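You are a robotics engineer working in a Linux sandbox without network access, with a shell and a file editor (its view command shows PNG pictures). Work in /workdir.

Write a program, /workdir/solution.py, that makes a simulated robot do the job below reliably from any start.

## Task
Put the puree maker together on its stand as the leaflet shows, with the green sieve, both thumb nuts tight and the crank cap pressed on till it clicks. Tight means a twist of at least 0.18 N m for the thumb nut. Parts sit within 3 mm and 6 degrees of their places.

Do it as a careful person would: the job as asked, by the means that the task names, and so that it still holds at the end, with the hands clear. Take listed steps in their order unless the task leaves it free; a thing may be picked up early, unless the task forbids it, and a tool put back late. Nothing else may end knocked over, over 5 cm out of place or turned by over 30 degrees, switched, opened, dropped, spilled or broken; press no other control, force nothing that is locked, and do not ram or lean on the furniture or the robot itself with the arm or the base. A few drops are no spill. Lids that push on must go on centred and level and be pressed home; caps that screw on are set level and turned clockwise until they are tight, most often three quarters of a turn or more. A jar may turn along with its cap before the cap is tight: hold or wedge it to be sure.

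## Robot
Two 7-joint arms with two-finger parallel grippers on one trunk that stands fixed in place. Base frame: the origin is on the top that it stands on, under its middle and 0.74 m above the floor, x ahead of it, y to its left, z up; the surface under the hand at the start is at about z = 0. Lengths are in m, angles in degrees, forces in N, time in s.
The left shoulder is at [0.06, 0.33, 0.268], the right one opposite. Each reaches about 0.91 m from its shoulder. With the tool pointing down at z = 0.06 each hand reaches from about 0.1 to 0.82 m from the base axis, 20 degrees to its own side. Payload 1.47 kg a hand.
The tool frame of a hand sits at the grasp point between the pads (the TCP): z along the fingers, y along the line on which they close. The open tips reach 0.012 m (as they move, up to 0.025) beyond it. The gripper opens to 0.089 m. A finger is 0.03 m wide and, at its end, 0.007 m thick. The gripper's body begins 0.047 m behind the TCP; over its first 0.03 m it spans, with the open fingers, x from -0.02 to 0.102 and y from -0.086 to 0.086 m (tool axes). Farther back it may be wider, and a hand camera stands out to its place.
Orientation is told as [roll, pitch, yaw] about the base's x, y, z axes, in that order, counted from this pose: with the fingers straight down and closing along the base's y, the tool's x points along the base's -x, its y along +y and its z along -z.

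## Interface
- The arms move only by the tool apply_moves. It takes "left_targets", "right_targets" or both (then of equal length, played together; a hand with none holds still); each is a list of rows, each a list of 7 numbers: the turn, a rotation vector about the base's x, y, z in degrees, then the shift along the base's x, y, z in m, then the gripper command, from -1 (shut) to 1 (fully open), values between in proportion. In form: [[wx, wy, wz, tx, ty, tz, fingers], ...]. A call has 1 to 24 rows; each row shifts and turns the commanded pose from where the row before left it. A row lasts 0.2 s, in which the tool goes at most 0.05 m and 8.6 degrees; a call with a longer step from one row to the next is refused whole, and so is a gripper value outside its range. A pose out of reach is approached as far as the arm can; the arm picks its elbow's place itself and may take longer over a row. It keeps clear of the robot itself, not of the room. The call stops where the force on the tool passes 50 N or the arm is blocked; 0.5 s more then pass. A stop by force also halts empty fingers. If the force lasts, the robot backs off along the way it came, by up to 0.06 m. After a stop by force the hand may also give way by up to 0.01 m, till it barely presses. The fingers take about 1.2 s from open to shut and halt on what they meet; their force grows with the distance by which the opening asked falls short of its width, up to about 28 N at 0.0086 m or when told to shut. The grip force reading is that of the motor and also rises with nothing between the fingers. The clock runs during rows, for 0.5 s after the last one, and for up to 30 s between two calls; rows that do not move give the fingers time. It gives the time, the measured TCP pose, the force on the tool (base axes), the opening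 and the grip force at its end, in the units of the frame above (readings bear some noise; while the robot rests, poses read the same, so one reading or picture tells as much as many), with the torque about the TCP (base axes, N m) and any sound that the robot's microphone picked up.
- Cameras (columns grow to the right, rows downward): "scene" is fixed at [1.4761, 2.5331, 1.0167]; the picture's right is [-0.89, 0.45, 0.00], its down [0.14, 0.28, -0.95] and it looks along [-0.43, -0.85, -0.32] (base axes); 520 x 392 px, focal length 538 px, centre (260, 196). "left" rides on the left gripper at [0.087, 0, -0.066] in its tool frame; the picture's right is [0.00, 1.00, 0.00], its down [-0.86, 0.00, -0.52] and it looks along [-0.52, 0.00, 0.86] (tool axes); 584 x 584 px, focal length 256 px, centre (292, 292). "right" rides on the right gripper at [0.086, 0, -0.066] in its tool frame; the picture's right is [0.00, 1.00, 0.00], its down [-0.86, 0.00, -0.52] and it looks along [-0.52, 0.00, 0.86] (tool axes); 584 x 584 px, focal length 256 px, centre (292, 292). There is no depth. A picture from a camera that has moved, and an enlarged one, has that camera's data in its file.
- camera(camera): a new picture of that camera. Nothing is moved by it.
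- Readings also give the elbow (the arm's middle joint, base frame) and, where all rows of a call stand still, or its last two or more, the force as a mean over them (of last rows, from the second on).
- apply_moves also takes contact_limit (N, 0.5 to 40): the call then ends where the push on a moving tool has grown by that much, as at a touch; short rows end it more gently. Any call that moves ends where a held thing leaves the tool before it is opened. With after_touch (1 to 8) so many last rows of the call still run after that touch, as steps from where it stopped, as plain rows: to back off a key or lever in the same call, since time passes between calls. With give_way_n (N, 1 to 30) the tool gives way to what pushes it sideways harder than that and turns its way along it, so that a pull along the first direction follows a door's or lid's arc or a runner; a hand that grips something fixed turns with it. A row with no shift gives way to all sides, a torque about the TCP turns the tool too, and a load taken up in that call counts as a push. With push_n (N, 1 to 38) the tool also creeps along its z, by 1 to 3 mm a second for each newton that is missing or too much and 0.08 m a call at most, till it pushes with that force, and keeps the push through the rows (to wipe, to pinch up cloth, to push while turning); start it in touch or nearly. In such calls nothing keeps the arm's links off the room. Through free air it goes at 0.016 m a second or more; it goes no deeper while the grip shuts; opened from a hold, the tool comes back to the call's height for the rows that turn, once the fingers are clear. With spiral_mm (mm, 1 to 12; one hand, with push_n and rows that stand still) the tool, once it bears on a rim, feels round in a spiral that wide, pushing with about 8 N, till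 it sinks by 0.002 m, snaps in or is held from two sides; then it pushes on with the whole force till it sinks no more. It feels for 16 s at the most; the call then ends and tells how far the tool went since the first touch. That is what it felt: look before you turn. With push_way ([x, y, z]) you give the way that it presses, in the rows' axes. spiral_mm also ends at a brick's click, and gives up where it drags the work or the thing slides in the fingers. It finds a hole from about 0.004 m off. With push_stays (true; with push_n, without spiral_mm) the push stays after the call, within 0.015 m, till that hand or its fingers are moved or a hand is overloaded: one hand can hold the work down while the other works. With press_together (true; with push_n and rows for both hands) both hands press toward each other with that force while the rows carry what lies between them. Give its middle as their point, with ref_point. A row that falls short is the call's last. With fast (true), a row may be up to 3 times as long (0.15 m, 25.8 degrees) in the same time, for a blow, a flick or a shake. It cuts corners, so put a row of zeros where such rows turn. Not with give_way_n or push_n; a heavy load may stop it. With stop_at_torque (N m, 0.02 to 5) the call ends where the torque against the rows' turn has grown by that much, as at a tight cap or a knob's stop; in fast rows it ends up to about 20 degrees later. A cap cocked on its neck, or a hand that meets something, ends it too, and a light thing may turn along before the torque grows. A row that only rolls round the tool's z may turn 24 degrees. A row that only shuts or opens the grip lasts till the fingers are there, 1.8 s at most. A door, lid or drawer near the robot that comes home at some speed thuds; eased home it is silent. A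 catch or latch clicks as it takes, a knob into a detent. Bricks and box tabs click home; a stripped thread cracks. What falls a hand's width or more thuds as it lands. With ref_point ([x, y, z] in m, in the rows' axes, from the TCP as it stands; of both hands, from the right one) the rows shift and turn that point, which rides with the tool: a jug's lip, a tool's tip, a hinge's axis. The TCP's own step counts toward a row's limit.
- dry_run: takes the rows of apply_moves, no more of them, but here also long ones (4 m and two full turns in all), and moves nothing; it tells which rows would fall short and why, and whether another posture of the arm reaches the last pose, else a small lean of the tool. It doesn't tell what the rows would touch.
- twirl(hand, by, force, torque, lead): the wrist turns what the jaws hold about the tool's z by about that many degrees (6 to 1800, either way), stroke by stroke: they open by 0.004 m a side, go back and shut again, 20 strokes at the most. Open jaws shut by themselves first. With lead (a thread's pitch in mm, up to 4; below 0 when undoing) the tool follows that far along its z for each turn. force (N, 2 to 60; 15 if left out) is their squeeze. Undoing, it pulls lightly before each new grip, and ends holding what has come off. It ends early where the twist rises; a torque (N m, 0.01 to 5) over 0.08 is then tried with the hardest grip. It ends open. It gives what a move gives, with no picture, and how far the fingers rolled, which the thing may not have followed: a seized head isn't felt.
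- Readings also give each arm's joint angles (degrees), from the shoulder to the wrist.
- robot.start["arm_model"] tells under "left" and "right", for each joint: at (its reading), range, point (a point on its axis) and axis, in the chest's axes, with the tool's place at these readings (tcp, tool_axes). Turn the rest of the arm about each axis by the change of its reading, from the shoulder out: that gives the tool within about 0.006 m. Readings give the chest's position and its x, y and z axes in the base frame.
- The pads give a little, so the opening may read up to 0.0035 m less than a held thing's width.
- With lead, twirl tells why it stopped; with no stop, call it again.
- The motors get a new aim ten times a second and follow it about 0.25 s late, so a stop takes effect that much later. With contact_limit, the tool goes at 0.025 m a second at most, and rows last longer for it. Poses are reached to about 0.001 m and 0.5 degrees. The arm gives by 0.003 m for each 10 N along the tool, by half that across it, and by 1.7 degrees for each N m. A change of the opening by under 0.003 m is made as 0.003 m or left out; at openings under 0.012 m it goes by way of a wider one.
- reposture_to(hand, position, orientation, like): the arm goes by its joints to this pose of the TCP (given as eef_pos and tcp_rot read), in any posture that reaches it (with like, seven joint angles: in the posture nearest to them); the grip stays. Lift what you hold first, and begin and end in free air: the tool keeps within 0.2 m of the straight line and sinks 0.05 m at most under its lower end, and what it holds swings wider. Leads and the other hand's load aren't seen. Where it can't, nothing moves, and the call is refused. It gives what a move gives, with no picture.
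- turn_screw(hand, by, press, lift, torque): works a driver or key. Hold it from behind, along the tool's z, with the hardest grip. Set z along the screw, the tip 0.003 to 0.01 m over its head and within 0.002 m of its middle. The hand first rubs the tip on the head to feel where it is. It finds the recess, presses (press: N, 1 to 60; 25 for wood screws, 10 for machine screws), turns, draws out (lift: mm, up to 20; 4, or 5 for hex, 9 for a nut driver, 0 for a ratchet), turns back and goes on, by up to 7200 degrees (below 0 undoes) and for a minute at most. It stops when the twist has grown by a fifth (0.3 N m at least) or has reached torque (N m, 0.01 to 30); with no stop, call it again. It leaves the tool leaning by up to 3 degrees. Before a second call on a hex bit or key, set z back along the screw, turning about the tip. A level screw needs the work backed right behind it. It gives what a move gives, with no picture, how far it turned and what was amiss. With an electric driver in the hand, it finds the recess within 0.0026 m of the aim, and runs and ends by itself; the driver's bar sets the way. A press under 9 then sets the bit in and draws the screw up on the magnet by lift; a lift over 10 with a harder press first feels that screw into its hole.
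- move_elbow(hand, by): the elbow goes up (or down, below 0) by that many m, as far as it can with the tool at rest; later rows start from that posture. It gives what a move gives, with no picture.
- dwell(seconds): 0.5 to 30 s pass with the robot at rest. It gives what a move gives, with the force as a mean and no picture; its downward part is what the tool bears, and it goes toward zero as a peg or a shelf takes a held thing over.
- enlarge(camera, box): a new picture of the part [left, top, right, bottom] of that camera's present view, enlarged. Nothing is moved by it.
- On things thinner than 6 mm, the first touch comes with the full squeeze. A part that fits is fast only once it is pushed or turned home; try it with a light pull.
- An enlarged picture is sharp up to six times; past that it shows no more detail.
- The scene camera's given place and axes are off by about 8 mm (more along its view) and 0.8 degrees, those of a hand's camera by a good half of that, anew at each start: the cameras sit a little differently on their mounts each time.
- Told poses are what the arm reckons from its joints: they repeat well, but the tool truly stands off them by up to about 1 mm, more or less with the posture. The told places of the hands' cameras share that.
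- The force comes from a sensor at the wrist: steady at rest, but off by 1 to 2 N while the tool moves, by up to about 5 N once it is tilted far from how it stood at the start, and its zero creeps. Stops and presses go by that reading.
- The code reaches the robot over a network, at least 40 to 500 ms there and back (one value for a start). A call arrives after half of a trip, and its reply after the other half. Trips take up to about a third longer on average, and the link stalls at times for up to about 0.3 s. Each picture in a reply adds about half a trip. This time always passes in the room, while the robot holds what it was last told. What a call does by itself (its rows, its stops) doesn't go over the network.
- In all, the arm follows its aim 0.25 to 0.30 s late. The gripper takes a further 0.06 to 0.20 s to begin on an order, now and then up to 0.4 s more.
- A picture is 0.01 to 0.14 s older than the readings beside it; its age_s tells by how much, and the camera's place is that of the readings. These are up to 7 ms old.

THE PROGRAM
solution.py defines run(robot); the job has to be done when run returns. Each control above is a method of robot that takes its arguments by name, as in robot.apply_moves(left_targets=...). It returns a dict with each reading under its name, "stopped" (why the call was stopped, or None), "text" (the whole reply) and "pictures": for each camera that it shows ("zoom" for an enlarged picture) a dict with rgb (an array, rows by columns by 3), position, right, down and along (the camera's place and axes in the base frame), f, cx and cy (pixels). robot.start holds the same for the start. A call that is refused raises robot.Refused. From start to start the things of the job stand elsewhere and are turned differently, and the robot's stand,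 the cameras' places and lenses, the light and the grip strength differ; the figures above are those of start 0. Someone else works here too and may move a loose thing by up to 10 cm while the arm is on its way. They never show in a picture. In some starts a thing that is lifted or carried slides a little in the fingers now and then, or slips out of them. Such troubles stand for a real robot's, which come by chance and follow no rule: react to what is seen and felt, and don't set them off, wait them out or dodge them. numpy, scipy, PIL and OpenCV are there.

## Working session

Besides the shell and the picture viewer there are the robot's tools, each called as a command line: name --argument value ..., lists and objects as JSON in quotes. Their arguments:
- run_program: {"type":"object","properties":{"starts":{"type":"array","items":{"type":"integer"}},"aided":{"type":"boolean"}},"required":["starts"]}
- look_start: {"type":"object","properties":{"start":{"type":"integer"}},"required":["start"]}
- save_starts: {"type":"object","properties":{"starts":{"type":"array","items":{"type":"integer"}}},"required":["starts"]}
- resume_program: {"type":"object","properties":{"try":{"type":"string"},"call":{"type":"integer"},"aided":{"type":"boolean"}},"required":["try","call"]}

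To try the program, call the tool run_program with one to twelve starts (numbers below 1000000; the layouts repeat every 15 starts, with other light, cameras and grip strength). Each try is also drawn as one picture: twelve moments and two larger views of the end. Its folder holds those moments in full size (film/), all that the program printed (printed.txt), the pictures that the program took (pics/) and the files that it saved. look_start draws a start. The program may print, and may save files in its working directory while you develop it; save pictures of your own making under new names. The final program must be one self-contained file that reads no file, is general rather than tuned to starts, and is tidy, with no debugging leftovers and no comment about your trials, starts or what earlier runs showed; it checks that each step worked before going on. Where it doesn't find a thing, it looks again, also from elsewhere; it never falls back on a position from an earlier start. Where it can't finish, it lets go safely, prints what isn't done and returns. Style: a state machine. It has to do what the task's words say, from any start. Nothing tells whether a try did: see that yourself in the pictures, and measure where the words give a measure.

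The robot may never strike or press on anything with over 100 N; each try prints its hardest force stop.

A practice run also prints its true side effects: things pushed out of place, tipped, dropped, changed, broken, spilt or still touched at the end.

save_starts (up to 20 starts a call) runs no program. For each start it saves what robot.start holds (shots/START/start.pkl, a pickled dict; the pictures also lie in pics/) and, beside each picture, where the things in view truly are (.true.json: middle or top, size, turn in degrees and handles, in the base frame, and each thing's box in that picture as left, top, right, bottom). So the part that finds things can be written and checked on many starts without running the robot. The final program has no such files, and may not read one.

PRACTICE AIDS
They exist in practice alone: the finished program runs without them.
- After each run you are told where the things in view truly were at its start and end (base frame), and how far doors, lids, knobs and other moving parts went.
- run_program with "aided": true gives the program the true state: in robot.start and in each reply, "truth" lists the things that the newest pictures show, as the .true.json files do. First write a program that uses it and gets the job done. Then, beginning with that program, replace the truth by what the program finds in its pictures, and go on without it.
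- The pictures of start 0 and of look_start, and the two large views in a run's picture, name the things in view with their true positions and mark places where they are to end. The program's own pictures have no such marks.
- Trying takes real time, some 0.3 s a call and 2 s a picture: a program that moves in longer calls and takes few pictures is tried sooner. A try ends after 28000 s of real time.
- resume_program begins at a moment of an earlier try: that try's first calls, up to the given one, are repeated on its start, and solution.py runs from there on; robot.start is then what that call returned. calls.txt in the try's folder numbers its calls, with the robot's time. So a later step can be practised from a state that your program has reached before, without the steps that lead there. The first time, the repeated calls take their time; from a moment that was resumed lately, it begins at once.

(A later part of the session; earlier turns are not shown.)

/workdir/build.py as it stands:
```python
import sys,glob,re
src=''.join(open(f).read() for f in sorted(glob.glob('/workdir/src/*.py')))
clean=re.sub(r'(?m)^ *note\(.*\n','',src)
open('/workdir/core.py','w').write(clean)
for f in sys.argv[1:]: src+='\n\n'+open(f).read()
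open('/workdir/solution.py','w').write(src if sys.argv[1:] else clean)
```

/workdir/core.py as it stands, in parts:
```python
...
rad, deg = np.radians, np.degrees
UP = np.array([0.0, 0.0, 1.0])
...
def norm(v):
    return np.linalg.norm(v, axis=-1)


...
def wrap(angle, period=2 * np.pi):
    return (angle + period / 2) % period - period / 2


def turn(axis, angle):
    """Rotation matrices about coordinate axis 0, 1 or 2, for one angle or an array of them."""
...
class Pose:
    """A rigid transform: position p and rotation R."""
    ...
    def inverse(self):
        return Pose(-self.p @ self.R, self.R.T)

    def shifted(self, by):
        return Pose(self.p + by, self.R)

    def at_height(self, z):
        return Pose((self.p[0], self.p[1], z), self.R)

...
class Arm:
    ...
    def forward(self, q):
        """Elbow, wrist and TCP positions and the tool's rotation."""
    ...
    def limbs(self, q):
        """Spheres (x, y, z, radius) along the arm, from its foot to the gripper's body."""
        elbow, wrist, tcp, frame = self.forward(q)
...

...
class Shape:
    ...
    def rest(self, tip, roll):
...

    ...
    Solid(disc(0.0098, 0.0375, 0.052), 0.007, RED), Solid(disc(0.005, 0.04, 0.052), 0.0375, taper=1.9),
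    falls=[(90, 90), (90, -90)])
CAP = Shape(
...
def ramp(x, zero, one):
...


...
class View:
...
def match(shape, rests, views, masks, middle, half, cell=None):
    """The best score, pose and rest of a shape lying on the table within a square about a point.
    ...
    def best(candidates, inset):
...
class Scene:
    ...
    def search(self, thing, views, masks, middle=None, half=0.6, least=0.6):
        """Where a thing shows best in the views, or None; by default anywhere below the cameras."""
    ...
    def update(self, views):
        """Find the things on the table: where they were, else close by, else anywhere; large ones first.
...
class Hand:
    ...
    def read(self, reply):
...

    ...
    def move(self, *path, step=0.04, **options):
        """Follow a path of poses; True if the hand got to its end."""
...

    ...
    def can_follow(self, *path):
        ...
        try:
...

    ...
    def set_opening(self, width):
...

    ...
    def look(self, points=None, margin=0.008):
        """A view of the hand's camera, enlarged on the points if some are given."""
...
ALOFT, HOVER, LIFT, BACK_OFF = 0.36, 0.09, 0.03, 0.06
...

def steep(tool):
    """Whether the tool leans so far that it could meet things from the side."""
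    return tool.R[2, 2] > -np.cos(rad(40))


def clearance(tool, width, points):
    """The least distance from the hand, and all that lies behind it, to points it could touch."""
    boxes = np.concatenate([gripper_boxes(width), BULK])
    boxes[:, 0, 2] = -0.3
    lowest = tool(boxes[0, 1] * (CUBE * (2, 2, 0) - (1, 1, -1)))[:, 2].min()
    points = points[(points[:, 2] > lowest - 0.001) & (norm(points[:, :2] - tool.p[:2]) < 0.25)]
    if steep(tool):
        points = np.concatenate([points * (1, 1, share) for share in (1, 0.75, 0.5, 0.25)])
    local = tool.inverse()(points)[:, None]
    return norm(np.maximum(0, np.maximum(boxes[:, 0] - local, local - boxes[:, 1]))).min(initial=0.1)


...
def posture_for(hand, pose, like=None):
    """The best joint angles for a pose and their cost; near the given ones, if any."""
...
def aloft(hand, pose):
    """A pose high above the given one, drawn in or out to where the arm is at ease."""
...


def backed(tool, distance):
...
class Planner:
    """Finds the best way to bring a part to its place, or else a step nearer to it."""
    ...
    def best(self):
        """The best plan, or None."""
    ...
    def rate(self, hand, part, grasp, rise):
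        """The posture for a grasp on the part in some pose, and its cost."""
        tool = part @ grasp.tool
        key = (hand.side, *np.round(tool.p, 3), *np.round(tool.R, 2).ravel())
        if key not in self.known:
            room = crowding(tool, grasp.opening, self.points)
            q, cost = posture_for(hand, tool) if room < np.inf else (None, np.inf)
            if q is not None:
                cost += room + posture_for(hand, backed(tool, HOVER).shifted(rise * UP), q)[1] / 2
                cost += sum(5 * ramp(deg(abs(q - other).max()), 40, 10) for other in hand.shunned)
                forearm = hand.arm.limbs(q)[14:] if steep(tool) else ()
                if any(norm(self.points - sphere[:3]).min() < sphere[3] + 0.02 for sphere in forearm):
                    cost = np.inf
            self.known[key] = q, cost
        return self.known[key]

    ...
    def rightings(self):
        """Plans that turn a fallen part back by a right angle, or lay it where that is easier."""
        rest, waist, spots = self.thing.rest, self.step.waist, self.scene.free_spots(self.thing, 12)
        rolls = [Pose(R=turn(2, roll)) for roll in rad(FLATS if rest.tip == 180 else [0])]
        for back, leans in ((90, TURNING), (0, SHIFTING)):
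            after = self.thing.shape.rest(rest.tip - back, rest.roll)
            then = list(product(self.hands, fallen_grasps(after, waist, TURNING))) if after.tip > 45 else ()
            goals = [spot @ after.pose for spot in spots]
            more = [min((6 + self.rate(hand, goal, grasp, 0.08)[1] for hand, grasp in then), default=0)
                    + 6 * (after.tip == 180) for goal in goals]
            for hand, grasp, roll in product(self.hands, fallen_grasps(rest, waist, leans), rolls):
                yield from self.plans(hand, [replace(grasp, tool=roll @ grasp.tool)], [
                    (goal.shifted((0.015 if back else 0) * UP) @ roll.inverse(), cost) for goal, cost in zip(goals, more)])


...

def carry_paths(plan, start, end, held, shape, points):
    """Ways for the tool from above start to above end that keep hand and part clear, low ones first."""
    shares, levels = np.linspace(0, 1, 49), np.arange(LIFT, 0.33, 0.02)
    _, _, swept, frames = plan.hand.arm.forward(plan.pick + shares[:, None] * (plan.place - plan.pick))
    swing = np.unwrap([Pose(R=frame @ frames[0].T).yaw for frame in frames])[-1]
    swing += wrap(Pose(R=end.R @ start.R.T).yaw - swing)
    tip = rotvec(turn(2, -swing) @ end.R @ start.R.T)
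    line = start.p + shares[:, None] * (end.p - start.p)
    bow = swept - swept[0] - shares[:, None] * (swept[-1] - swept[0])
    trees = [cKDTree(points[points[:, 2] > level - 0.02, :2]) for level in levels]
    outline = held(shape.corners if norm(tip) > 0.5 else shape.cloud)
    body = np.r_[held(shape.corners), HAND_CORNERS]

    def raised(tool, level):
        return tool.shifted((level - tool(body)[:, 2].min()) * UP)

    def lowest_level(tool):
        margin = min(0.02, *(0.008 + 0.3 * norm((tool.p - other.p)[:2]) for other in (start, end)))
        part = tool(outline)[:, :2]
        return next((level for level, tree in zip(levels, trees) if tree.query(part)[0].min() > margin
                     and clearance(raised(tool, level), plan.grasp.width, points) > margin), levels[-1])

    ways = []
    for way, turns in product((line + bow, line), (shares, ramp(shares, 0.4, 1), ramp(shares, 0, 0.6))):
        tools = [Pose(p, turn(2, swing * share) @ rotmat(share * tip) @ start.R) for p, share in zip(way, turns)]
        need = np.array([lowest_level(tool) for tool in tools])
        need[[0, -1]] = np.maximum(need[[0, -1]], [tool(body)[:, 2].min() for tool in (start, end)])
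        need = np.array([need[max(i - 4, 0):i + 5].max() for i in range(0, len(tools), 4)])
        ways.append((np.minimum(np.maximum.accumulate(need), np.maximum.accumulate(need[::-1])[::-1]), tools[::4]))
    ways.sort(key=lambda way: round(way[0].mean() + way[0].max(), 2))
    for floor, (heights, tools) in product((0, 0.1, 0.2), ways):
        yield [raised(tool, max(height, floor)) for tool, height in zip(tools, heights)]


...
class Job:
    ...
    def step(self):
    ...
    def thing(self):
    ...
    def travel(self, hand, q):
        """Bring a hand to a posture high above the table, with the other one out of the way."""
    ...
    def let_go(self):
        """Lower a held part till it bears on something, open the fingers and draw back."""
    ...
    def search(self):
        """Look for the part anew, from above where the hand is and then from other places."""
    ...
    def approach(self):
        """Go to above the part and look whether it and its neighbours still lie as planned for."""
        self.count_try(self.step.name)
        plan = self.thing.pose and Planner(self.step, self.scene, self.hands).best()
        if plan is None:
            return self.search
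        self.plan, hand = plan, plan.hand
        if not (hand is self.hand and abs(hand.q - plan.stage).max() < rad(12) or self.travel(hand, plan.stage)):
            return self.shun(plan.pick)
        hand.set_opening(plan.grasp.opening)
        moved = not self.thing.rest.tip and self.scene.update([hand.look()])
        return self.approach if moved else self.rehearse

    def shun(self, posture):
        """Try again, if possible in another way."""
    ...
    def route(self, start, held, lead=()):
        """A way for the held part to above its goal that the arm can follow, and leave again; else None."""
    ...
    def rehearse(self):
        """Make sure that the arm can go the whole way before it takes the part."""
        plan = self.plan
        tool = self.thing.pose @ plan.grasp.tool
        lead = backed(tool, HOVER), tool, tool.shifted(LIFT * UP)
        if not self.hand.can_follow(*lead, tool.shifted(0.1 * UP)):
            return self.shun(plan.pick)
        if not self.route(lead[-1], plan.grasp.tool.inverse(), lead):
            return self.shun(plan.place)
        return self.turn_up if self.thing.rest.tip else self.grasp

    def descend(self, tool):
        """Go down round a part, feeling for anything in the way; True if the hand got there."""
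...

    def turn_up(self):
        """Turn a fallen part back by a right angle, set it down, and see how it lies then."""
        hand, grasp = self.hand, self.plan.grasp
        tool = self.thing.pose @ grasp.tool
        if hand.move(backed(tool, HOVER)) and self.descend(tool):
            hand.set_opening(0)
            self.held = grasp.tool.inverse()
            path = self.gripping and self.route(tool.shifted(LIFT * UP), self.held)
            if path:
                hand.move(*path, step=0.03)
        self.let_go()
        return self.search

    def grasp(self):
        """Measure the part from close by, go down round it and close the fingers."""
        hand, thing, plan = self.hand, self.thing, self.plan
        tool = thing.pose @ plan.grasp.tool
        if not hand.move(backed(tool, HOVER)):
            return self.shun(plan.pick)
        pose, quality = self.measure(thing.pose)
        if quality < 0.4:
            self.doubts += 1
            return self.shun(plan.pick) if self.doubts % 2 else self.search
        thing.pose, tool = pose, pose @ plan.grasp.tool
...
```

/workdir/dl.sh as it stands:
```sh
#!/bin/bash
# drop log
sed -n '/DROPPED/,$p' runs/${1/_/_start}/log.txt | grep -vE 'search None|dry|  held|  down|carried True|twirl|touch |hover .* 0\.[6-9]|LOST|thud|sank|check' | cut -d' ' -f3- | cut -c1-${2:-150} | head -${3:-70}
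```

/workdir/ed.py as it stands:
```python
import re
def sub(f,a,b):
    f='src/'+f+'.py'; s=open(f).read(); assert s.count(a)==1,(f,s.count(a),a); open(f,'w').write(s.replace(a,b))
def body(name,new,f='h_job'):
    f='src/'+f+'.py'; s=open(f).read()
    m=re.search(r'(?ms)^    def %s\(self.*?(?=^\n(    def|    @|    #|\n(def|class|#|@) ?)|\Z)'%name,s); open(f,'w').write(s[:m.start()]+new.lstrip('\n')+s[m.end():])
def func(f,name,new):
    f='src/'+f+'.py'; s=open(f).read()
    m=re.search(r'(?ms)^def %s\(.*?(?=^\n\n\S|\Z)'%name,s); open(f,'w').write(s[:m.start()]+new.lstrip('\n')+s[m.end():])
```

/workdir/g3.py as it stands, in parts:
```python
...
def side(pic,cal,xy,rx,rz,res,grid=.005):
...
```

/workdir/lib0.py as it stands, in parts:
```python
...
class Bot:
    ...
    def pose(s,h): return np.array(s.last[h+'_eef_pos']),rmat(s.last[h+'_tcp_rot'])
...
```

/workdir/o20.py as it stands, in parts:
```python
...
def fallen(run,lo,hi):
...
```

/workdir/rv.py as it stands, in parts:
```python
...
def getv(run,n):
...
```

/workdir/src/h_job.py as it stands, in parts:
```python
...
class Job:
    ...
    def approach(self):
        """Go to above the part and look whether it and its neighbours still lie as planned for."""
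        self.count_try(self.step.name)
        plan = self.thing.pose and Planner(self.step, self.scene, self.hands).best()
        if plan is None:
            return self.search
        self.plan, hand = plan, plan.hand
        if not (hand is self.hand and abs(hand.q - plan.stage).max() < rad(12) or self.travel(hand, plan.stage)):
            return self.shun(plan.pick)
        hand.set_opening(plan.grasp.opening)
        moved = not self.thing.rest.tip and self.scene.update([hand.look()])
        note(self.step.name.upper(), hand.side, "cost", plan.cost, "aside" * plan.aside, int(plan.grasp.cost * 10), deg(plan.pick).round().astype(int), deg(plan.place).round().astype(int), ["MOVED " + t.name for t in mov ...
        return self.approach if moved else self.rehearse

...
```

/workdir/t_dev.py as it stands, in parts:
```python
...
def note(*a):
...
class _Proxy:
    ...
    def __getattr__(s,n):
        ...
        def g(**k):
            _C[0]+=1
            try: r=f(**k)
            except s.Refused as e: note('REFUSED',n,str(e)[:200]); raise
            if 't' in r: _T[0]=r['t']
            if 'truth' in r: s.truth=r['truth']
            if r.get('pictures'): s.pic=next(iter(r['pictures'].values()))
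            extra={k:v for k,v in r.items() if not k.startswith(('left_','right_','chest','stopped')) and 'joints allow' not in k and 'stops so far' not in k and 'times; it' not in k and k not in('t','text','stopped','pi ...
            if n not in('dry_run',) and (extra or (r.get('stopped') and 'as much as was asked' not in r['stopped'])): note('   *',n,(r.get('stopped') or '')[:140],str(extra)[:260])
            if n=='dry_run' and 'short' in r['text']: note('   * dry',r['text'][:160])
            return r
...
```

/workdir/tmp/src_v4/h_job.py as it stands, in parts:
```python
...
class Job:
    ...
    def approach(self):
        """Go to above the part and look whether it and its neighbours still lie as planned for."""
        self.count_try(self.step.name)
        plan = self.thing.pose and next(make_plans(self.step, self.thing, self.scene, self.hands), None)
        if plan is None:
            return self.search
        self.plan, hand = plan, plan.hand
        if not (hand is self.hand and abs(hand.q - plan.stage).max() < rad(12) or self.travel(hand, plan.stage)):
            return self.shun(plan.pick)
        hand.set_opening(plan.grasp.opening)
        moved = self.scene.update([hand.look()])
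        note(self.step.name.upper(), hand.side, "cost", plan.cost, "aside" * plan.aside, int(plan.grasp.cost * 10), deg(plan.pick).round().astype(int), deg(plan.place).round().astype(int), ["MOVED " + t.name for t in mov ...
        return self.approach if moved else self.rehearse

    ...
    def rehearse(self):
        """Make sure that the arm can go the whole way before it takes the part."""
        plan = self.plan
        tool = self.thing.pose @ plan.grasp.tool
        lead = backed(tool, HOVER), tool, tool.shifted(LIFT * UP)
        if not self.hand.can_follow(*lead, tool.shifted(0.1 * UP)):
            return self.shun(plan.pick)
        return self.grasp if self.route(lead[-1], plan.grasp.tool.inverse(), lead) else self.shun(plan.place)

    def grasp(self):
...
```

View /workdir/runs/015_start2/film.png

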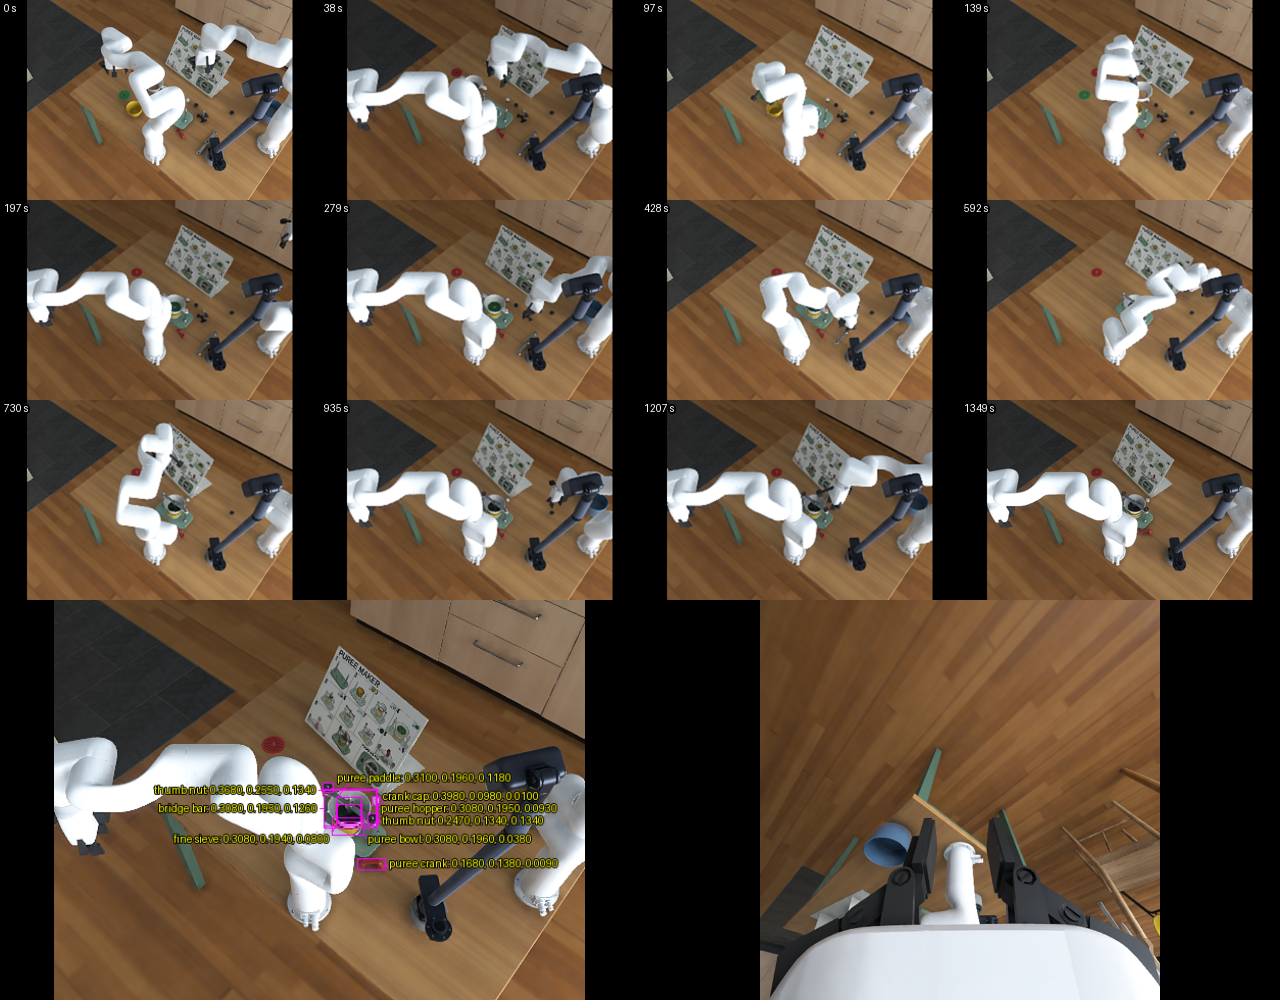

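```bash
cd /workdir && python3 - <<'E'
s=open('t_dev.py').read()
s=s.replace("and 'stops so far' not in k","and 'stops so far' not in k and 'hardest press' not in k"); open('t_dev.py','w').write(s)
E
sed -i 's/LOST|thud/LOST|_to  \\{.hardest|moves  \\{.hardest|thud/' dl.sh; ./dl.sh 015_2 150 200 | sed -n '/v84 FIRST/,$p'; python3 o14.py 015; cat > tmp/x.py <<'E'
import sys; sys.path.insert(0,'.')
from o20 import *
for lo in (73,77):
    sc,hands,st,th=fallen('015_2',lo,lo+2); print({t.name:t.pose.p.round(2).tolist() for t in sc.things if t.name in('crock','stand')},sc.leaflet.p,deg(sc.leaflet.yaw))
    print([t for t in getv('015_2',lo).d['truth'] if 'crock' in t['name']])
    p=Planner(st,sc,hands).best(); a=p.hand.arm
    for q in(p.stage,p.pick,p.place): print(deg(q).round(),a.forward(q)[:3])
E
python3 tmp/x.py
```

```text
v84 FIRST THUMB NUT right cost 6.2 aside 0 [16 -3 -1 160 0 24 -65] [67 -6 5 162 1 23 -65] ()
v84   TURN 0.0268 True
v84    * apply_moves touched {'hardest press of base, trunk or arm so far': '44 N'}
v85   search [0.16 -0.04 0.0143]
v88   EXAMINE 3 0.81 90 0 [0.16 -0.04 0.0143] -40.0
v88   TRUTH (((0.28, -0.17, 0.0090), 0, 80.0), ((0.16, -0.0420, 0.0130), 90, 45.0))
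v88 FIRST THUMB NUT left cost 0.99 aside 0 [-58 25 -9 119 -11 63 -20] [-46 54 41 100 3 86 -140] ()
v88   TURN 0.0268 True
v88    * apply_moves touched {'hardest press of base, trunk or arm so far': '44 N'}
v89   search [0.44 0.38 -0.00]
v92   EXAMINE 3 0.92 0 0 [0.44 0.38 0.00] 18.0
v92   TRUTH (((0.28, -0.17, 0.0090), 0, 80.0), ((0.44, 0.38, 0.0090), 0, -68.0))
v93 FIRST THUMB NUT left cost 0.24  0 [2 7 5 147 -2 25 -105] [-16 -25 3 154 1 51 -105] ()
v97    * apply_moves touched {'hardest press of base, trunk or arm so far': '44 N'}
v99 SECOND THUMB NUT right cost 0.40  0 [34 -9 3 168 1 22 20] [69 11 -1 116 0 53 15] (MOVED crock)
v100 SECOND THUMB NUT right cost 0.38  0 [39 -9 -2 168 -1 22 25] [69 11 -1 116 0 53 30] ()
v102    * dwell  {'hardest press of base, trunk or arm so far': '44 N'}
v102 DROPPED second thumb nut 35
v103   search [0.30 -0.16 -0.00]
v106   EXAMINE 3 0.93 0 0 [0.30 -0.16 0.00] 36.0
v106   TRUTH (((0.30, -0.16, 0.0090), 0, 81.0), ((0.37, 0.26, 0.13), 0, -125.0))
v107 SECOND THUMB NUT right cost 0.42  0 [36 -6 -1 165 0 22 45] [55 11 14 116 -3 53 40] ()
v111    * apply_moves touched {'hardest press of base, trunk or arm so far': '44 N'}
v111    * apply_moves touched {'hardest press of base, trunk or arm so far': '44 N'}
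v111   SPIRAL [-2.5 -4.0 0.07] [0.70 -0.30 0.80]
v113 CRANK right cost 6.7 aside 0 [58 23 23 123 -15 37 140] [61 -3 -1 157 0 26 135] (MOVED crank)
v114 CRANK right cost 4.8  0 [61 26 21 122 -15 35 -105] [63 25 2 95 -1 61 80] (MOVED crank)
v115 CRANK right cost 6.8 aside 13 [62 17 17 135 -1 16 -20] [75 -8 -16 168 9 8 -25] ()
v117    * dwell  {'hardest press of base, trunk or arm so far': '44 N'}
v117 DROPPED crank 35
v118   search [0.18 0.17 -0.0000]
v121   EXAMINE 3 0.53 0 0 [0.18 0.17 0.00] -103.7
v121   TRUTH (((0.17, 0.14, 0.0090), 154, -103.0))
v138 end
015_start13 paddle v36-37 [-65.   3.] -69; crank v93-94 [-48.  32.] 0; cap v112-113 [-18.  86.] -44; cap v116-117 [-238.  135.] -127
015_start2 paddle v35-36 [109. -54.] 75; paddle v39-40 [-113.   12.] -19; paddle v43-44 [171. 408.] 68; crock v75-76 [ 53. -43.] 10; leaflet v79-80 [ 16. 104.] -7; crank v117-118 [  9. -32.] 52
['puree bowl', 'puree hopper', 'fine sieve', 'puree paddle', 'bridge bar', 'puree crank', 'crank cap', 'stoneware crock', 'leaflet', 'coarse sieve']
{'stand': [0.31, 0.19, 0.0], 'crock': [0.25, -0.38, -0.0]} [0.56 0.08 0.  ] -48.51566201561774
[]
[-120.   69.  124.  147.   -5.   44.  -55.] (array([-0.04, -0.58,  0.4 ]), array([ 0.29, -0.44,  0.45]), array([ 0.43, -0.25,  0.36]))
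[ -79.   70.   64.  153.   -1.   -5. -100.] (array([ 0.16, -0.6 ,  0.34]), array([ 0.31, -0.34,  0.16]), array([ 0.46, -0.18,  0.03]))
[ 47.  26.  -2. 115.   1.  69.   0.] (array([ 0.18, -0.2 ,  0.51]), array([ 0.37, -0.01,  0.29]), array([ 0.33, -0.05,  0.04]))
{'stand': [0.31, 0.19, 0.0], 'crock': [0.25, -0.38, -0.0]} [0.56 0.08 0.  ] -48.51566201561774
[]
[-76.  41.  22.  42.  16. 105.  80.] (array([0.14, 0.11, 0.46]), array([ 0.28, -0.18,  0.58]), array([ 0.41, -0.16,  0.36]))
[-75.  57.  24.  72.  10.  62.  70.] (array([0.15, 0.07, 0.39]), array([ 0.35, -0.19,  0.26]), array([ 0.47, -0.17,  0.03]))
[ 81.  56. -55. 120.  -9.  56. 125.] (array([0.14, 0.58, 0.41]), array([0.42, 0.55, 0.19]), array([0.48, 0.36, 0.03]))
```

```bash
cd /workdir && python3 - <<'E'
from ed import *
sub('c_shape','falls=[(90, 90), (90, -90)])','falls=[(90, 90), (90, -90), (154, 180)])')
sub('g_plan','if after.tip > 45 else ()','if after.tip > 70 else ()')
sub('g_plan','''                forearm = hand.arm.limbs(q)[14:] if steep(tool) else ()
                if any(norm(self.points - sphere[:3]).min() < sphere[3] + 0.02 for sphere in forearm):
''','''                forearm = hand.arm.limbs(q)[13:-3] if self.thing.rest.tip else ()
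                if any(norm(self.points - sphere[:3]).min() < sphere[3] + 0.06 for sphere in forearm):
''')
sub('g_plan','''def steep(tool):
    """Whether the tool leans so far that it could meet things from the side."""
    return tool.R[2, 2] > -np.cos(rad(40))


''','')
sub('g_plan','    if steep(tool):\n','    if tool.R[2, 2] > -np.cos(rad(27)):  # Leaning so far, it can meet things below their tops.\n')
func('g_plan','carry_paths','''
def carry_paths(plan, start, end, held, shape, points):
    """Ways for the tool from above start to above end that keep hand and part clear, low ones first."""
    shares, levels = np.linspace(0, 1, 49), np.arange(LIFT, 0.33, 0.02)
    _, _, swept, frames = plan.hand.arm.forward(plan.pick + shares[:, None] * (plan.place - plan.pick))
    swing = np.unwrap([Pose(R=frame @ frames[0].T).yaw for frame in frames])[-1]
    swing += wrap(Pose(R=end.R @ start.R.T).yaw - swing)
    line = start.p + shares[:, None] * (end.p - start.p)
    bow = swept - swept[0] - shares[:, None] * (swept[-1] - swept[0])
    under = start.p[2] - (start @ held).p[2]
    trees = [cKDTree(points[points[:, 2] > level - 0.02, :2]) for level in levels]

    def least_height(tool):
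        margin = min(0.02, *(0.008 + 0.3 * norm((tool.p - other.p)[:2]) for other in (start, end)))
        part = (tool @ held)(shape.cloud)[:, :2]
        return next((z for z, tree in zip(levels + under, trees) if tree.query(part)[0].min() > margin
                     and clearance(tool.at_height(z), plan.grasp.width, points) > margin), ALOFT)

    ways = []
    for way, turns in product((line + bow, line), (shares, ramp(shares, 0.4, 1), ramp(shares, 0, 0.6))):
        tools = [Pose(p, turn(2, swing * share) @ start.R) for p, share in zip(way, turns)]
        need = np.array([least_height(tool) for tool in tools])
        need[[0, -1]] = np.maximum(need[[0, -1]], (start.p[2], end.p[2]))
        need = np.array([need[max(i - 4, 0):i + 5].max() for i in range(0, len(tools), 4)])
        ways.append((np.minimum(np.maximum.accumulate(need), np.maximum.accumulate(need[::-1])[::-1]), tools[::4]))
    ways.sort(key=lambda way: round(way[0].mean() + way[0].max(), 2))
    for floor, (heights, tools) in product((0, 0.14, 0.24), ways):
        yield [tool.at_height(max(z, floor)) for tool, z in zip(tools, heights)]
''')
sub('h_job','''        if not self.route(lead[-1], plan.grasp.tool.inverse(), lead):
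            return self.shun(plan.place)
        return self.turn_up if self.thing.rest.tip else self.grasp
''','''        return self.grasp if self.route(lead[-1], plan.grasp.tool.inverse(), lead) else self.shun(plan.place)
''')
sub('h_job','''        moved = not self.thing.rest.tip and self.scene.update([hand.look()])
''','''        note(self.step.name.upper(), hand.side, "cost", plan.cost, "FALLEN", deg(plan.goal.tilt), deg(plan.pick).round().astype(int), deg(plan.place).round().astype(int)) if self.thing.rest.tip else None
        if self.thing.rest.tip:
            return self.turn_up
        moved = self.scene.update([hand.look()])
''')
sub('h_job','for t in moved or ()]','for t in moved]')
body('turn_up','''
    def turn_up(self):
        """Take a fallen part, turn it high above the table, set it down, and see how it lies then."""
        hand, plan = self.hand, self.plan
        tool, goal = self.thing.pose @ plan.grasp.tool, plan.goal @ plan.grasp.tool
        over, cost = posture_for(hand, aloft(hand, goal).shifted(0.04 * UP), plan.place)
        if cost > 20:
            return self.shun(plan.place)
        if not (hand.can_follow(backed(tool, HOVER), tool, aloft(hand, tool)) and hand.move(backed(tool, HOVER))):
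            return self.shun(plan.pick)
        if self.descend(tool):
            hand.set_opening(0)
            note("  TURN", hand.width)
        if self.gripping:
            self.held = plan.grasp.tool.inverse()
            for q, down in ((over, goal), (plan.stage, tool)):
                if (self.travel(hand, q) and hand.can_follow(down, backed(down, BACK_OFF))
                        and hand.move(down.shifted(0.1 * UP)) and hand.move(down.shifted(LIFT * UP), step=0.02)):
                    break
                hand.shunned.append(plan.place)
        self.let_go()
        return self.search
''')
E
python3 build.py; python3 o20.py 014_13:40-42 014_2:44-46 015_2:73-75 015_2:82-84 015_2:119-121 015_13:58-59 015_13:74-76 015_13:78-80 015_13:114-116| sed 's/np.float64//g;s/array//g'; python3 o19.py 015_2:119-121 015_13:114-116 015_2:73-75
```

```text
014_13:40-42 111 [ 0.29 -0.35  0.03] [-0.87  0.34 -0.36]
((16.057791430116687), (111.0), ([ 0.33, -0.22,  0.03]), 'left', ([-67.,  57., -13.,  64.,  13.,  60., -60.]), ([-57.,  39.,  -2.,  94.,   2.,  46.,  75.])) 3.0179531574249268
014_2:44-46 111 [0.19 0.01 0.03] [-0.9   0.26 -0.36]
((6.499737795674823), (111.0), ([0.16, 0.1 , 0.03]), 'right', ([ 68.,   4.,  10., 151.,  -1.,  25.,  95.]), ([ 73.,   7.,   1., 147.,  -0.,  26., -15.])) 2.4946610927581787
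015_2:73-75 180 [ 0.47 -0.17  0.02] [ 0.  0. -1.]
((11.166531607660254), (90.0), ([0.48, 0.35, 0.03]), 'left', ([-75.,  57.,  25.,  71.,   9.,  63.,  70.]), ([ 81.,  56., -55., 120.,  -9.,  56., 125.])) 5.1109113693237305
015_2:82-84 90 [ 0.37 -0.24  0.01] [-0.17 -0.98  0.  ]
((6.211304192163118), (90.0), ([ 0.15, -0.03,  0.01]), 'right', ([ 16.,  -3.,  -1., 159.,  -0.,  24., -65.]), ([ 67.,  -6.,   5., 162.,   1.,  23., -65.])) 3.0659680366516113
015_2:119-121 154 [0.18 0.17 0.02] [-0.1  -0.43 -0.9 ]
((6.8190318975309205), (154.0), ([0.14, 0.04, 0.02]), 'right', ([ 79.,  17.,  -2., 132.,   1.,  31.,   0.]), ([ 67.,   2.,   3., 154.,  -0.,  24., -65.])) 3.218942165374756
015_13:58-59 90 [ 0.03 -0.13  0.01] [0.77 0.64 0.  ]
((1.7101889358550708), (0.0), ([0.4 , 0.02, 0.01]), 'right', ([ 89.,  -5., -10., 162.,  23.,  50.,  20.]), ([ 46.,  44.,   1., 152.,   2., -76.,   0.])) 4.324267387390137
015_13:74-76 180 [ 0.57 -0.16  0.02] [ 0.  0. -1.]
((6.956837833544392), (90.0), ([ 0.41, -0.17,  0.03]), 'right', ([ 36.,  46., -10., 141.,  15., -65.,  10.]), ([ 42.,  25., -13., 118.,  -3.,  67., -15.])) 7.1514732837677
015_13:78-80 90 [ 0.41 -0.18  0.01] [-0.64 -0.77  0.  ]
((4.156128806231752), (0.0), ([0.4 , 0.02, 0.01]), 'right', ([-61.,  21.,  68., 169.,  -8., -18., 140.]), ([ 46.,  44.,   1., 152.,   2., -76.,   0.])) 3.8250036239624023
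015_13:114-116 90 [ 0.37 -0.21  0.01] [ 0.65 -0.76  0.  ]
((2.0015847595184466), (0.0), ([ 0.14, -0.08,  0.01]), 'right', ([-23.,  13.,  28., 142.,  25.,  48.,  35.]), ([ -17.,   42.,   54.,  137.,    5.,   65., -140.])) 3.7384841442108154
015_2:119-121 [(0, 0, 0.54), (90, 90, 0.43), (90, -90, 0.41), (154, 180, 0.92)]
015_13:114-116 [(0, 0, 0.78), (90, 0, 0.91), (180, 0, 0.8)]
015_2:73-75 [(0, 0, 0.8), (90, 0, 0.61), (180, 0, 0.94)]
```

View /workdir/tmp/a.png

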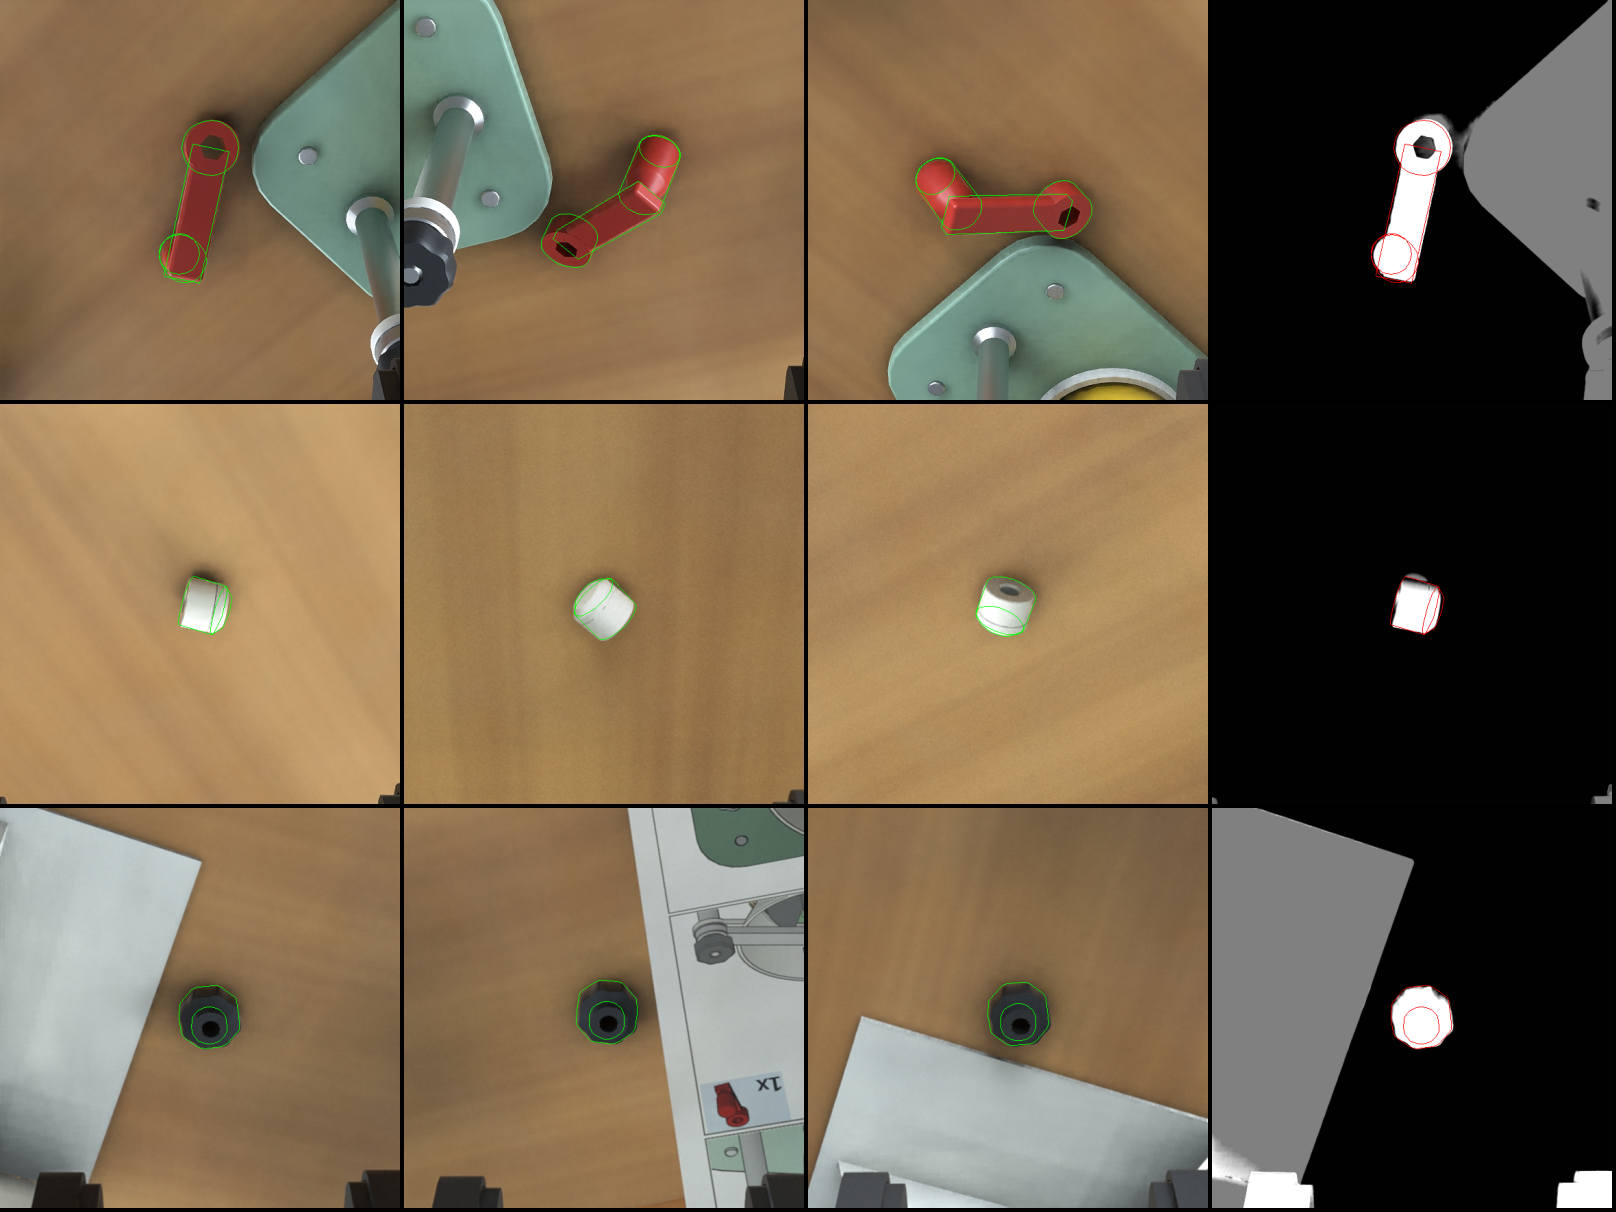

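```bash
cd /workdir && python3 build.py t_dev.py t_slip.py; cat > dl.py <<'E'
import sys,glob,re
for f in sorted(glob.glob(f'runs/{sys.argv[1]}*/log.txt')):
    if sys.argv[2:] and re.search(r'start(\d+)',f)[1] not in sys.argv[2:]: continue
    L=[re.match(r'(\d+)s c(\d+) v(\d+) +(.*)',l) for l in open(f)]; L=[m for m in L if m]; out=[]
    for i,m in enumerate(L):
        t=m[4]; w=t.split()
        if w[0]=='DROPPED': out.append(f'\n  {" ".join(w[1:-1]).replace(" thumb nut","")}@{m[3]}:')
        elif w[0]=='EXAMINE':
            xy=[float(x) for x in re.search(r'\[(.*)\]',t)[1].split()[:2]]; T=eval(L[i+1][4][6:].replace('))','),)')) if L[i+1][4].startswith('TRUTH') else ()
            T=min(T,key=lambda a:(a[0][0]-xy[0])**2+(a[0][1]-xy[1])**2) if T else None
            out.append(f'ex{m[3]} {w[2]} {w[3]}'+('' if T and abs(T[1]-float(w[3]))<6 else f'(TRUE {T})')+(f' {w[1]}views' if w[1]!='3' else ''))
        elif 'FALLEN' in t: out.append(f"{'LR'[' right ' in t]}->{float(w[w.index('FALLEN')+1]):.0f}")
        elif w[0] in('shun','blocked','missed','put','REFUSED'): out.append(' '.join(w[:2]))
        elif w[0]=='search' and w[1]=='None': out.append('-')
        elif w[0]=='*' and any(k in t for k in('leant','limit','blocked','left the tool')): out.append(f'!!@{m[3]} '+re.sub(r'stopped in row \d+ ','',t[2:100]))
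    print(f.split('/')[1],'OK' if 'is assembled' in open(f.replace('log.txt','printed.txt')).read() else 'FAIL',' '.join(out)[:1500])
E
```

```text
(no output)
```

run_program --starts '[2,0,5,7,9,14]' --aided true

```text
start 2: the program ran to its end; ended at 1413 s after 652 calls; force stops 0; side effects: none; picture: runs/016_start2/film.png
truly, at the start (base frame, m): puree bowl middle [0.336, 0.438, 0.026], turned -8.0 degrees; puree hopper middle [0.526, 0.31, 0.025], turned -124.0 degrees; fine sieve middle [0.473, 0.505, 0.009], turned -8.0 degrees; puree paddle middle [0.266, 0.02, 0.044], turned 32.0 degrees; bridge bar middle [0.093, 0.021, 0.008], turned -44.0 degrees; puree crank middle [0.159, 0.17, 0.02], turned -155.0 degrees; thumb nut middle [0.282, -0.165, 0.009], turned 80.0 degrees; thumb nut middle [0.353, 0.049, 0.009], turned 89.0 degrees; crank cap middle [0.398, 0.098, 0.01], turned 150.0 degrees; leaflet middle [0.628, 0.006, 0.133], turned -139.0 degrees; coarse sieve middle [0.661, 0.421, 0.009], turned -135.0 degrees
truly, at the end (base frame, m): puree bowl middle [0.309, 0.194, 0.038], turned -67.0 degrees; puree hopper middle [0.308, 0.196, 0.093], turned 45.0 degrees; fine sieve middle [0.308, 0.195, 0.08], turned -54.0 degrees; puree paddle middle [0.31, 0.196, 0.118], turned 104.0 degrees; bridge bar middle [0.308, 0.195, 0.126], turned 45.0 degrees; puree crank middle [0.282, 0.201, 0.156], turned 165.0 degrees; thumb nut middle [0.247, 0.134, 0.134], turned 79.0 degrees; thumb nut middle [0.368, 0.255, 0.134], turned 142.0 degrees; crank cap middle [0.308, 0.195, 0.16], turned 144.0 degrees
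The paddle slipped out of the fingers.
The first thumb nut slipped out of the fingers.
The second thumb nut slipped out of the fingers.
The crank slipped out of the fingers.
The crank cap slipped out of the fingers.
The puree maker is assembled.

start 0: the program ran to its end; ended at 1602 s after 746 calls; force stops 0; side effects: none; picture: runs/016_start0/film.png
truly, at the start (base frame, m): puree bowl middle [0.314, 0.38, 0.026], turned -173.0 degrees; puree hopper middle [0.495, 0.289, 0.025], turned -141.0 degrees; fine sieve middle [0.417, 0.519, 0.009], turned -38.0 degrees; puree paddle middle [0.209, 0.256, 0.044], turned 144.0 degrees; bridge bar middle [0.276, -0.131, 0.008], turned -47.0 degrees; puree crank middle [0.057, 0.093, 0.02], turned 144.0 degrees; thumb nut middle [0.299, 0.061, 0.009], turned -39.0 degrees; thumb nut middle [0.175, 0.153, 0.009], turned -40.0 degrees; crank cap middle [0.135, 0.118, 0.01], turned 51.0 degrees; leaflet middle [0.555, -0.036, 0.133], turned -141.0 degrees
truly, at the end (base frame, m): puree bowl middle [0.306, 0.196, 0.038], turned 144.0 degrees; puree hopper middle [0.308, 0.194, 0.093], turned -135.0 degrees; bridge bar middle [0.307, 0.195, 0.126], turned 45.0 degrees; puree crank middle [-0.036, 0.226, 0.012], turned -59.0 degrees; crank cap middle [0.135, 0.118, 0.01], turned 51.0 degrees
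The paddle slipped out of the fingers.
The first thumb nut slipped out of the fingers.
The second thumb nut slipped out of the fingers.
The crank slipped out of the fingers.
Too many tries at the crank.
Not done: crank, crank cap.

start 5: the program ran to its end; ended at 1448 s after 626 calls; force stops 0; side effects: none; picture: runs/016_start5/film.png
truly, at the start (base frame, m): puree bowl middle [0.439, 0.361, 0.026], turned -140.0 degrees; puree hopper middle [0.543, 0.266, 0.025], turned -133.0 degrees; fine sieve middle [0.511, 0.506, 0.009], turned -92.0 degrees; puree paddle middle [0.244, 0.034, 0.044], turned -21.0 degrees; bridge bar middle [0.171, -0.088, 0.008], turned 142.0 degrees; puree crank middle [0.097, 0.141, 0.02], turned 90.0 degrees; thumb nut middle [0.314, 0.321, 0.009], turned 1.0 degrees; thumb nut middle [0.428, 0.185, 0.009], turned 124.0 degrees; crank cap middle [0.331, 0.095, 0.01], turned -166.0 degrees; leaflet middle [0.556, 0.007, 0.133], turned -135.0 degrees; coarse sieve middle [0.661, 0.421, 0.009], turned -135.0 degrees
truly, at the end (base frame, m): puree bowl middle [0.309, 0.194, 0.038], turned 146.0 degrees; puree hopper middle [0.308, 0.194, 0.093], turned 45.0 degrees; fine sieve middle [0.308, 0.195, 0.08], turned -137.0 degrees; puree paddle middle [0.309, 0.196, 0.118], turned 105.0 degrees; bridge bar middle [0.307, 0.195, 0.126], turned -135.0 degrees; puree crank middle [0.282, 0.201, 0.156], turned 165.0 degrees; thumb nut middle [0.247, 0.134, 0.134], turned -24.0 degrees; thumb nut middle [0.368, 0.255, 0.134], turned -151.0 degrees; crank cap middle [0.307, 0.195, 0.16], turned -129.0 degrees
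The second thumb nut slipped out of the fingers.
The paddle slipped out of the fingers.
The first thumb nut slipped out of the fingers.
The crank slipped out of the fingers.
The crank cap slipped out of the fingers.
The puree maker is assembled.

start 7: the program ran to its end; ended at 1247 s after 504 calls; force stops 0; side effects: none; picture: runs/016_start7/film.png
truly, at the start (base frame, m): puree bowl middle [0.018, -0.194, 0.026], turned -23.0 degrees; puree hopper middle [0.24, -0.024, 0.025], turned 57.0 degrees; fine sieve middle [0.105, 0.05, 0.009], turned 44.0 degrees; puree paddle middle [0.225, -0.414, 0.044], turned -24.0 degrees; bridge bar middle [0.59, -0.508, 0.008], turned -60.0 degrees; puree crank middle [0.302, -0.472, 0.02], turned -129.0 degrees; thumb nut middle [0.243, -0.267, 0.009], turned 132.0 degrees; thumb nut middle [0.373, -0.348, 0.009], turned -179.0 degrees; crank cap middle [0.426, -0.229, 0.01], turned 89.0 degrees; leaflet middle [0.609, -0.03, 0.133], turned -42.0 degrees
truly, at the end (base frame, m): puree bowl middle [0.3, -0.186, 0.038], turned -98.0 degrees; puree hopper middle [0.3, -0.187, 0.093], turned 135.0 degrees; fine sieve middle [0.3, -0.187, 0.08], turned 60.0 degrees; puree paddle middle [0.303, -0.186, 0.118], turned 76.0 degrees; bridge bar middle [0.3, -0.187, 0.126], turned -45.0 degrees; puree crank middle [0.294, -0.213, 0.156], turned -104.0 degrees; thumb nut middle [0.24, -0.127, 0.134], turned -177.0 degrees; crank cap middle [0.301, -0.187, 0.16], turned 157.0 degrees
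The first thumb nut slipped out of the fingers.
The paddle slipped out of the fingers.
The second thumb nut slipped out of the fingers.
The crank slipped out of the fingers.
The crank cap slipped out of the fingers.
The puree maker is assembled.

start 9: the program ran to its end; ended at 474 s after 262 calls; force stops 0; side effects: none; picture: runs/016_start9/film.png
truly, at the start (base frame, m): puree bowl middle [0.271, 0.357, 0.026], turned -111.0 degrees; puree hopper middle [0.52, 0.219, 0.025], turned -134.0 degrees; fine sieve middle [0.43, 0.538, 0.009], turned 97.0 degrees; puree paddle middle [0.206, -0.066, 0.044], turned -91.0 degrees; bridge bar middle [0.342, -0.072, 0.008], turned 58.0 degrees; puree crank middle [0.177, 0.228, 0.02], turned 57.0 degrees; thumb nut middle [0.15, 0.129, 0.009], turned -106.0 degrees; thumb nut middle [0.371, 0.105, 0.009], turned 117.0 degrees; crank cap middle [0.116, -0.202, 0.01], turned 38.0 degrees; leaflet middle [0.595, -0.032, 0.133], turned -134.0 degrees
truly, at the end (base frame, m): puree bowl middle [0.308, 0.193, 0.038], turned -157.0 degrees; puree hopper middle [0.309, 0.197, 0.108], turned -135.0 degrees; fine sieve middle [0.43, 0.538, 0.009], turned 97.0 degrees; puree paddle middle [0.206, -0.066, 0.044], turned -91.0 degrees; bridge bar middle [0.342, -0.072, 0.008], turned 58.0 degrees; puree crank middle [0.207, 0.04, 0.02], turned 0.0 degrees; thumb nut middle [0.15, 0.129, 0.009], turned -106.0 degrees; thumb nut middle [0.371, 0.105, 0.009], turned 117.0 degrees; crank cap middle [0.116, -0.202, 0.01], turned 38.0 degrees
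The crank slipped out of the fingers.
The hopper does not sit in its place.
The hopper was not found.
Not done: hopper, green sieve, paddle, bridge bar, first thumb nut, second thumb nut, crank, crank cap.

start 14: the program ran to its end; ended at 373 s after 224 calls; force stops 0; side effects: none; picture: runs/016_start14/film.png
truly, at the start (base frame, m): puree bowl middle [0.375, 0.413, 0.026], turned -156.0 degrees; puree hopper middle [0.551, 0.262, 0.025], turned -132.0 degrees; fine sieve middle [0.46, 0.523, 0.009], turned -10.0 degrees; puree paddle middle [0.181, -0.155, 0.044], turned -133.0 degrees; bridge bar middle [0.117, -0.024, 0.008], turned 43.0 degrees; puree crank middle [0.325, 0.041, 0.02], turned -63.0 degrees; thumb nut middle [0.264, 0.306, 0.009], turned 9.0 degrees; thumb nut middle [0.397, 0.134, 0.009], turned 10.0 degrees; leaflet middle [0.555, -0.033, 0.133], turned -129.0 degrees
truly, at the end (base frame, m): puree bowl middle [0.309, 0.194, 0.038], turned 159.0 degrees; puree hopper middle [0.308, 0.194, 0.093], turned 45.0 degrees; fine sieve middle [0.307, 0.194, 0.08], turned -71.0 degrees; puree paddle middle [0.041, -0.188, 0.017], turned 8.0 degrees; bridge bar middle [0.117, -0.024, 0.008], turned 43.0 degrees; puree crank middle [0.325, 0.041, 0.02], turned -63.0 degrees; thumb nut middle [0.264, 0.306, 0.009], turned 9.0 degrees; thumb nut middle [0.397, 0.134, 0.009], turned 10.0 degrees; crank cap middle [0.157, 0.164, 0.01], turned -20.0 degrees
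The green sieve slipped out of the fingers.
The paddle slipped out of the fingers.
The paddle was not found.
Not done: paddle, bridge bar, first thumb nut, second thumb nut, crank, crank cap.
```

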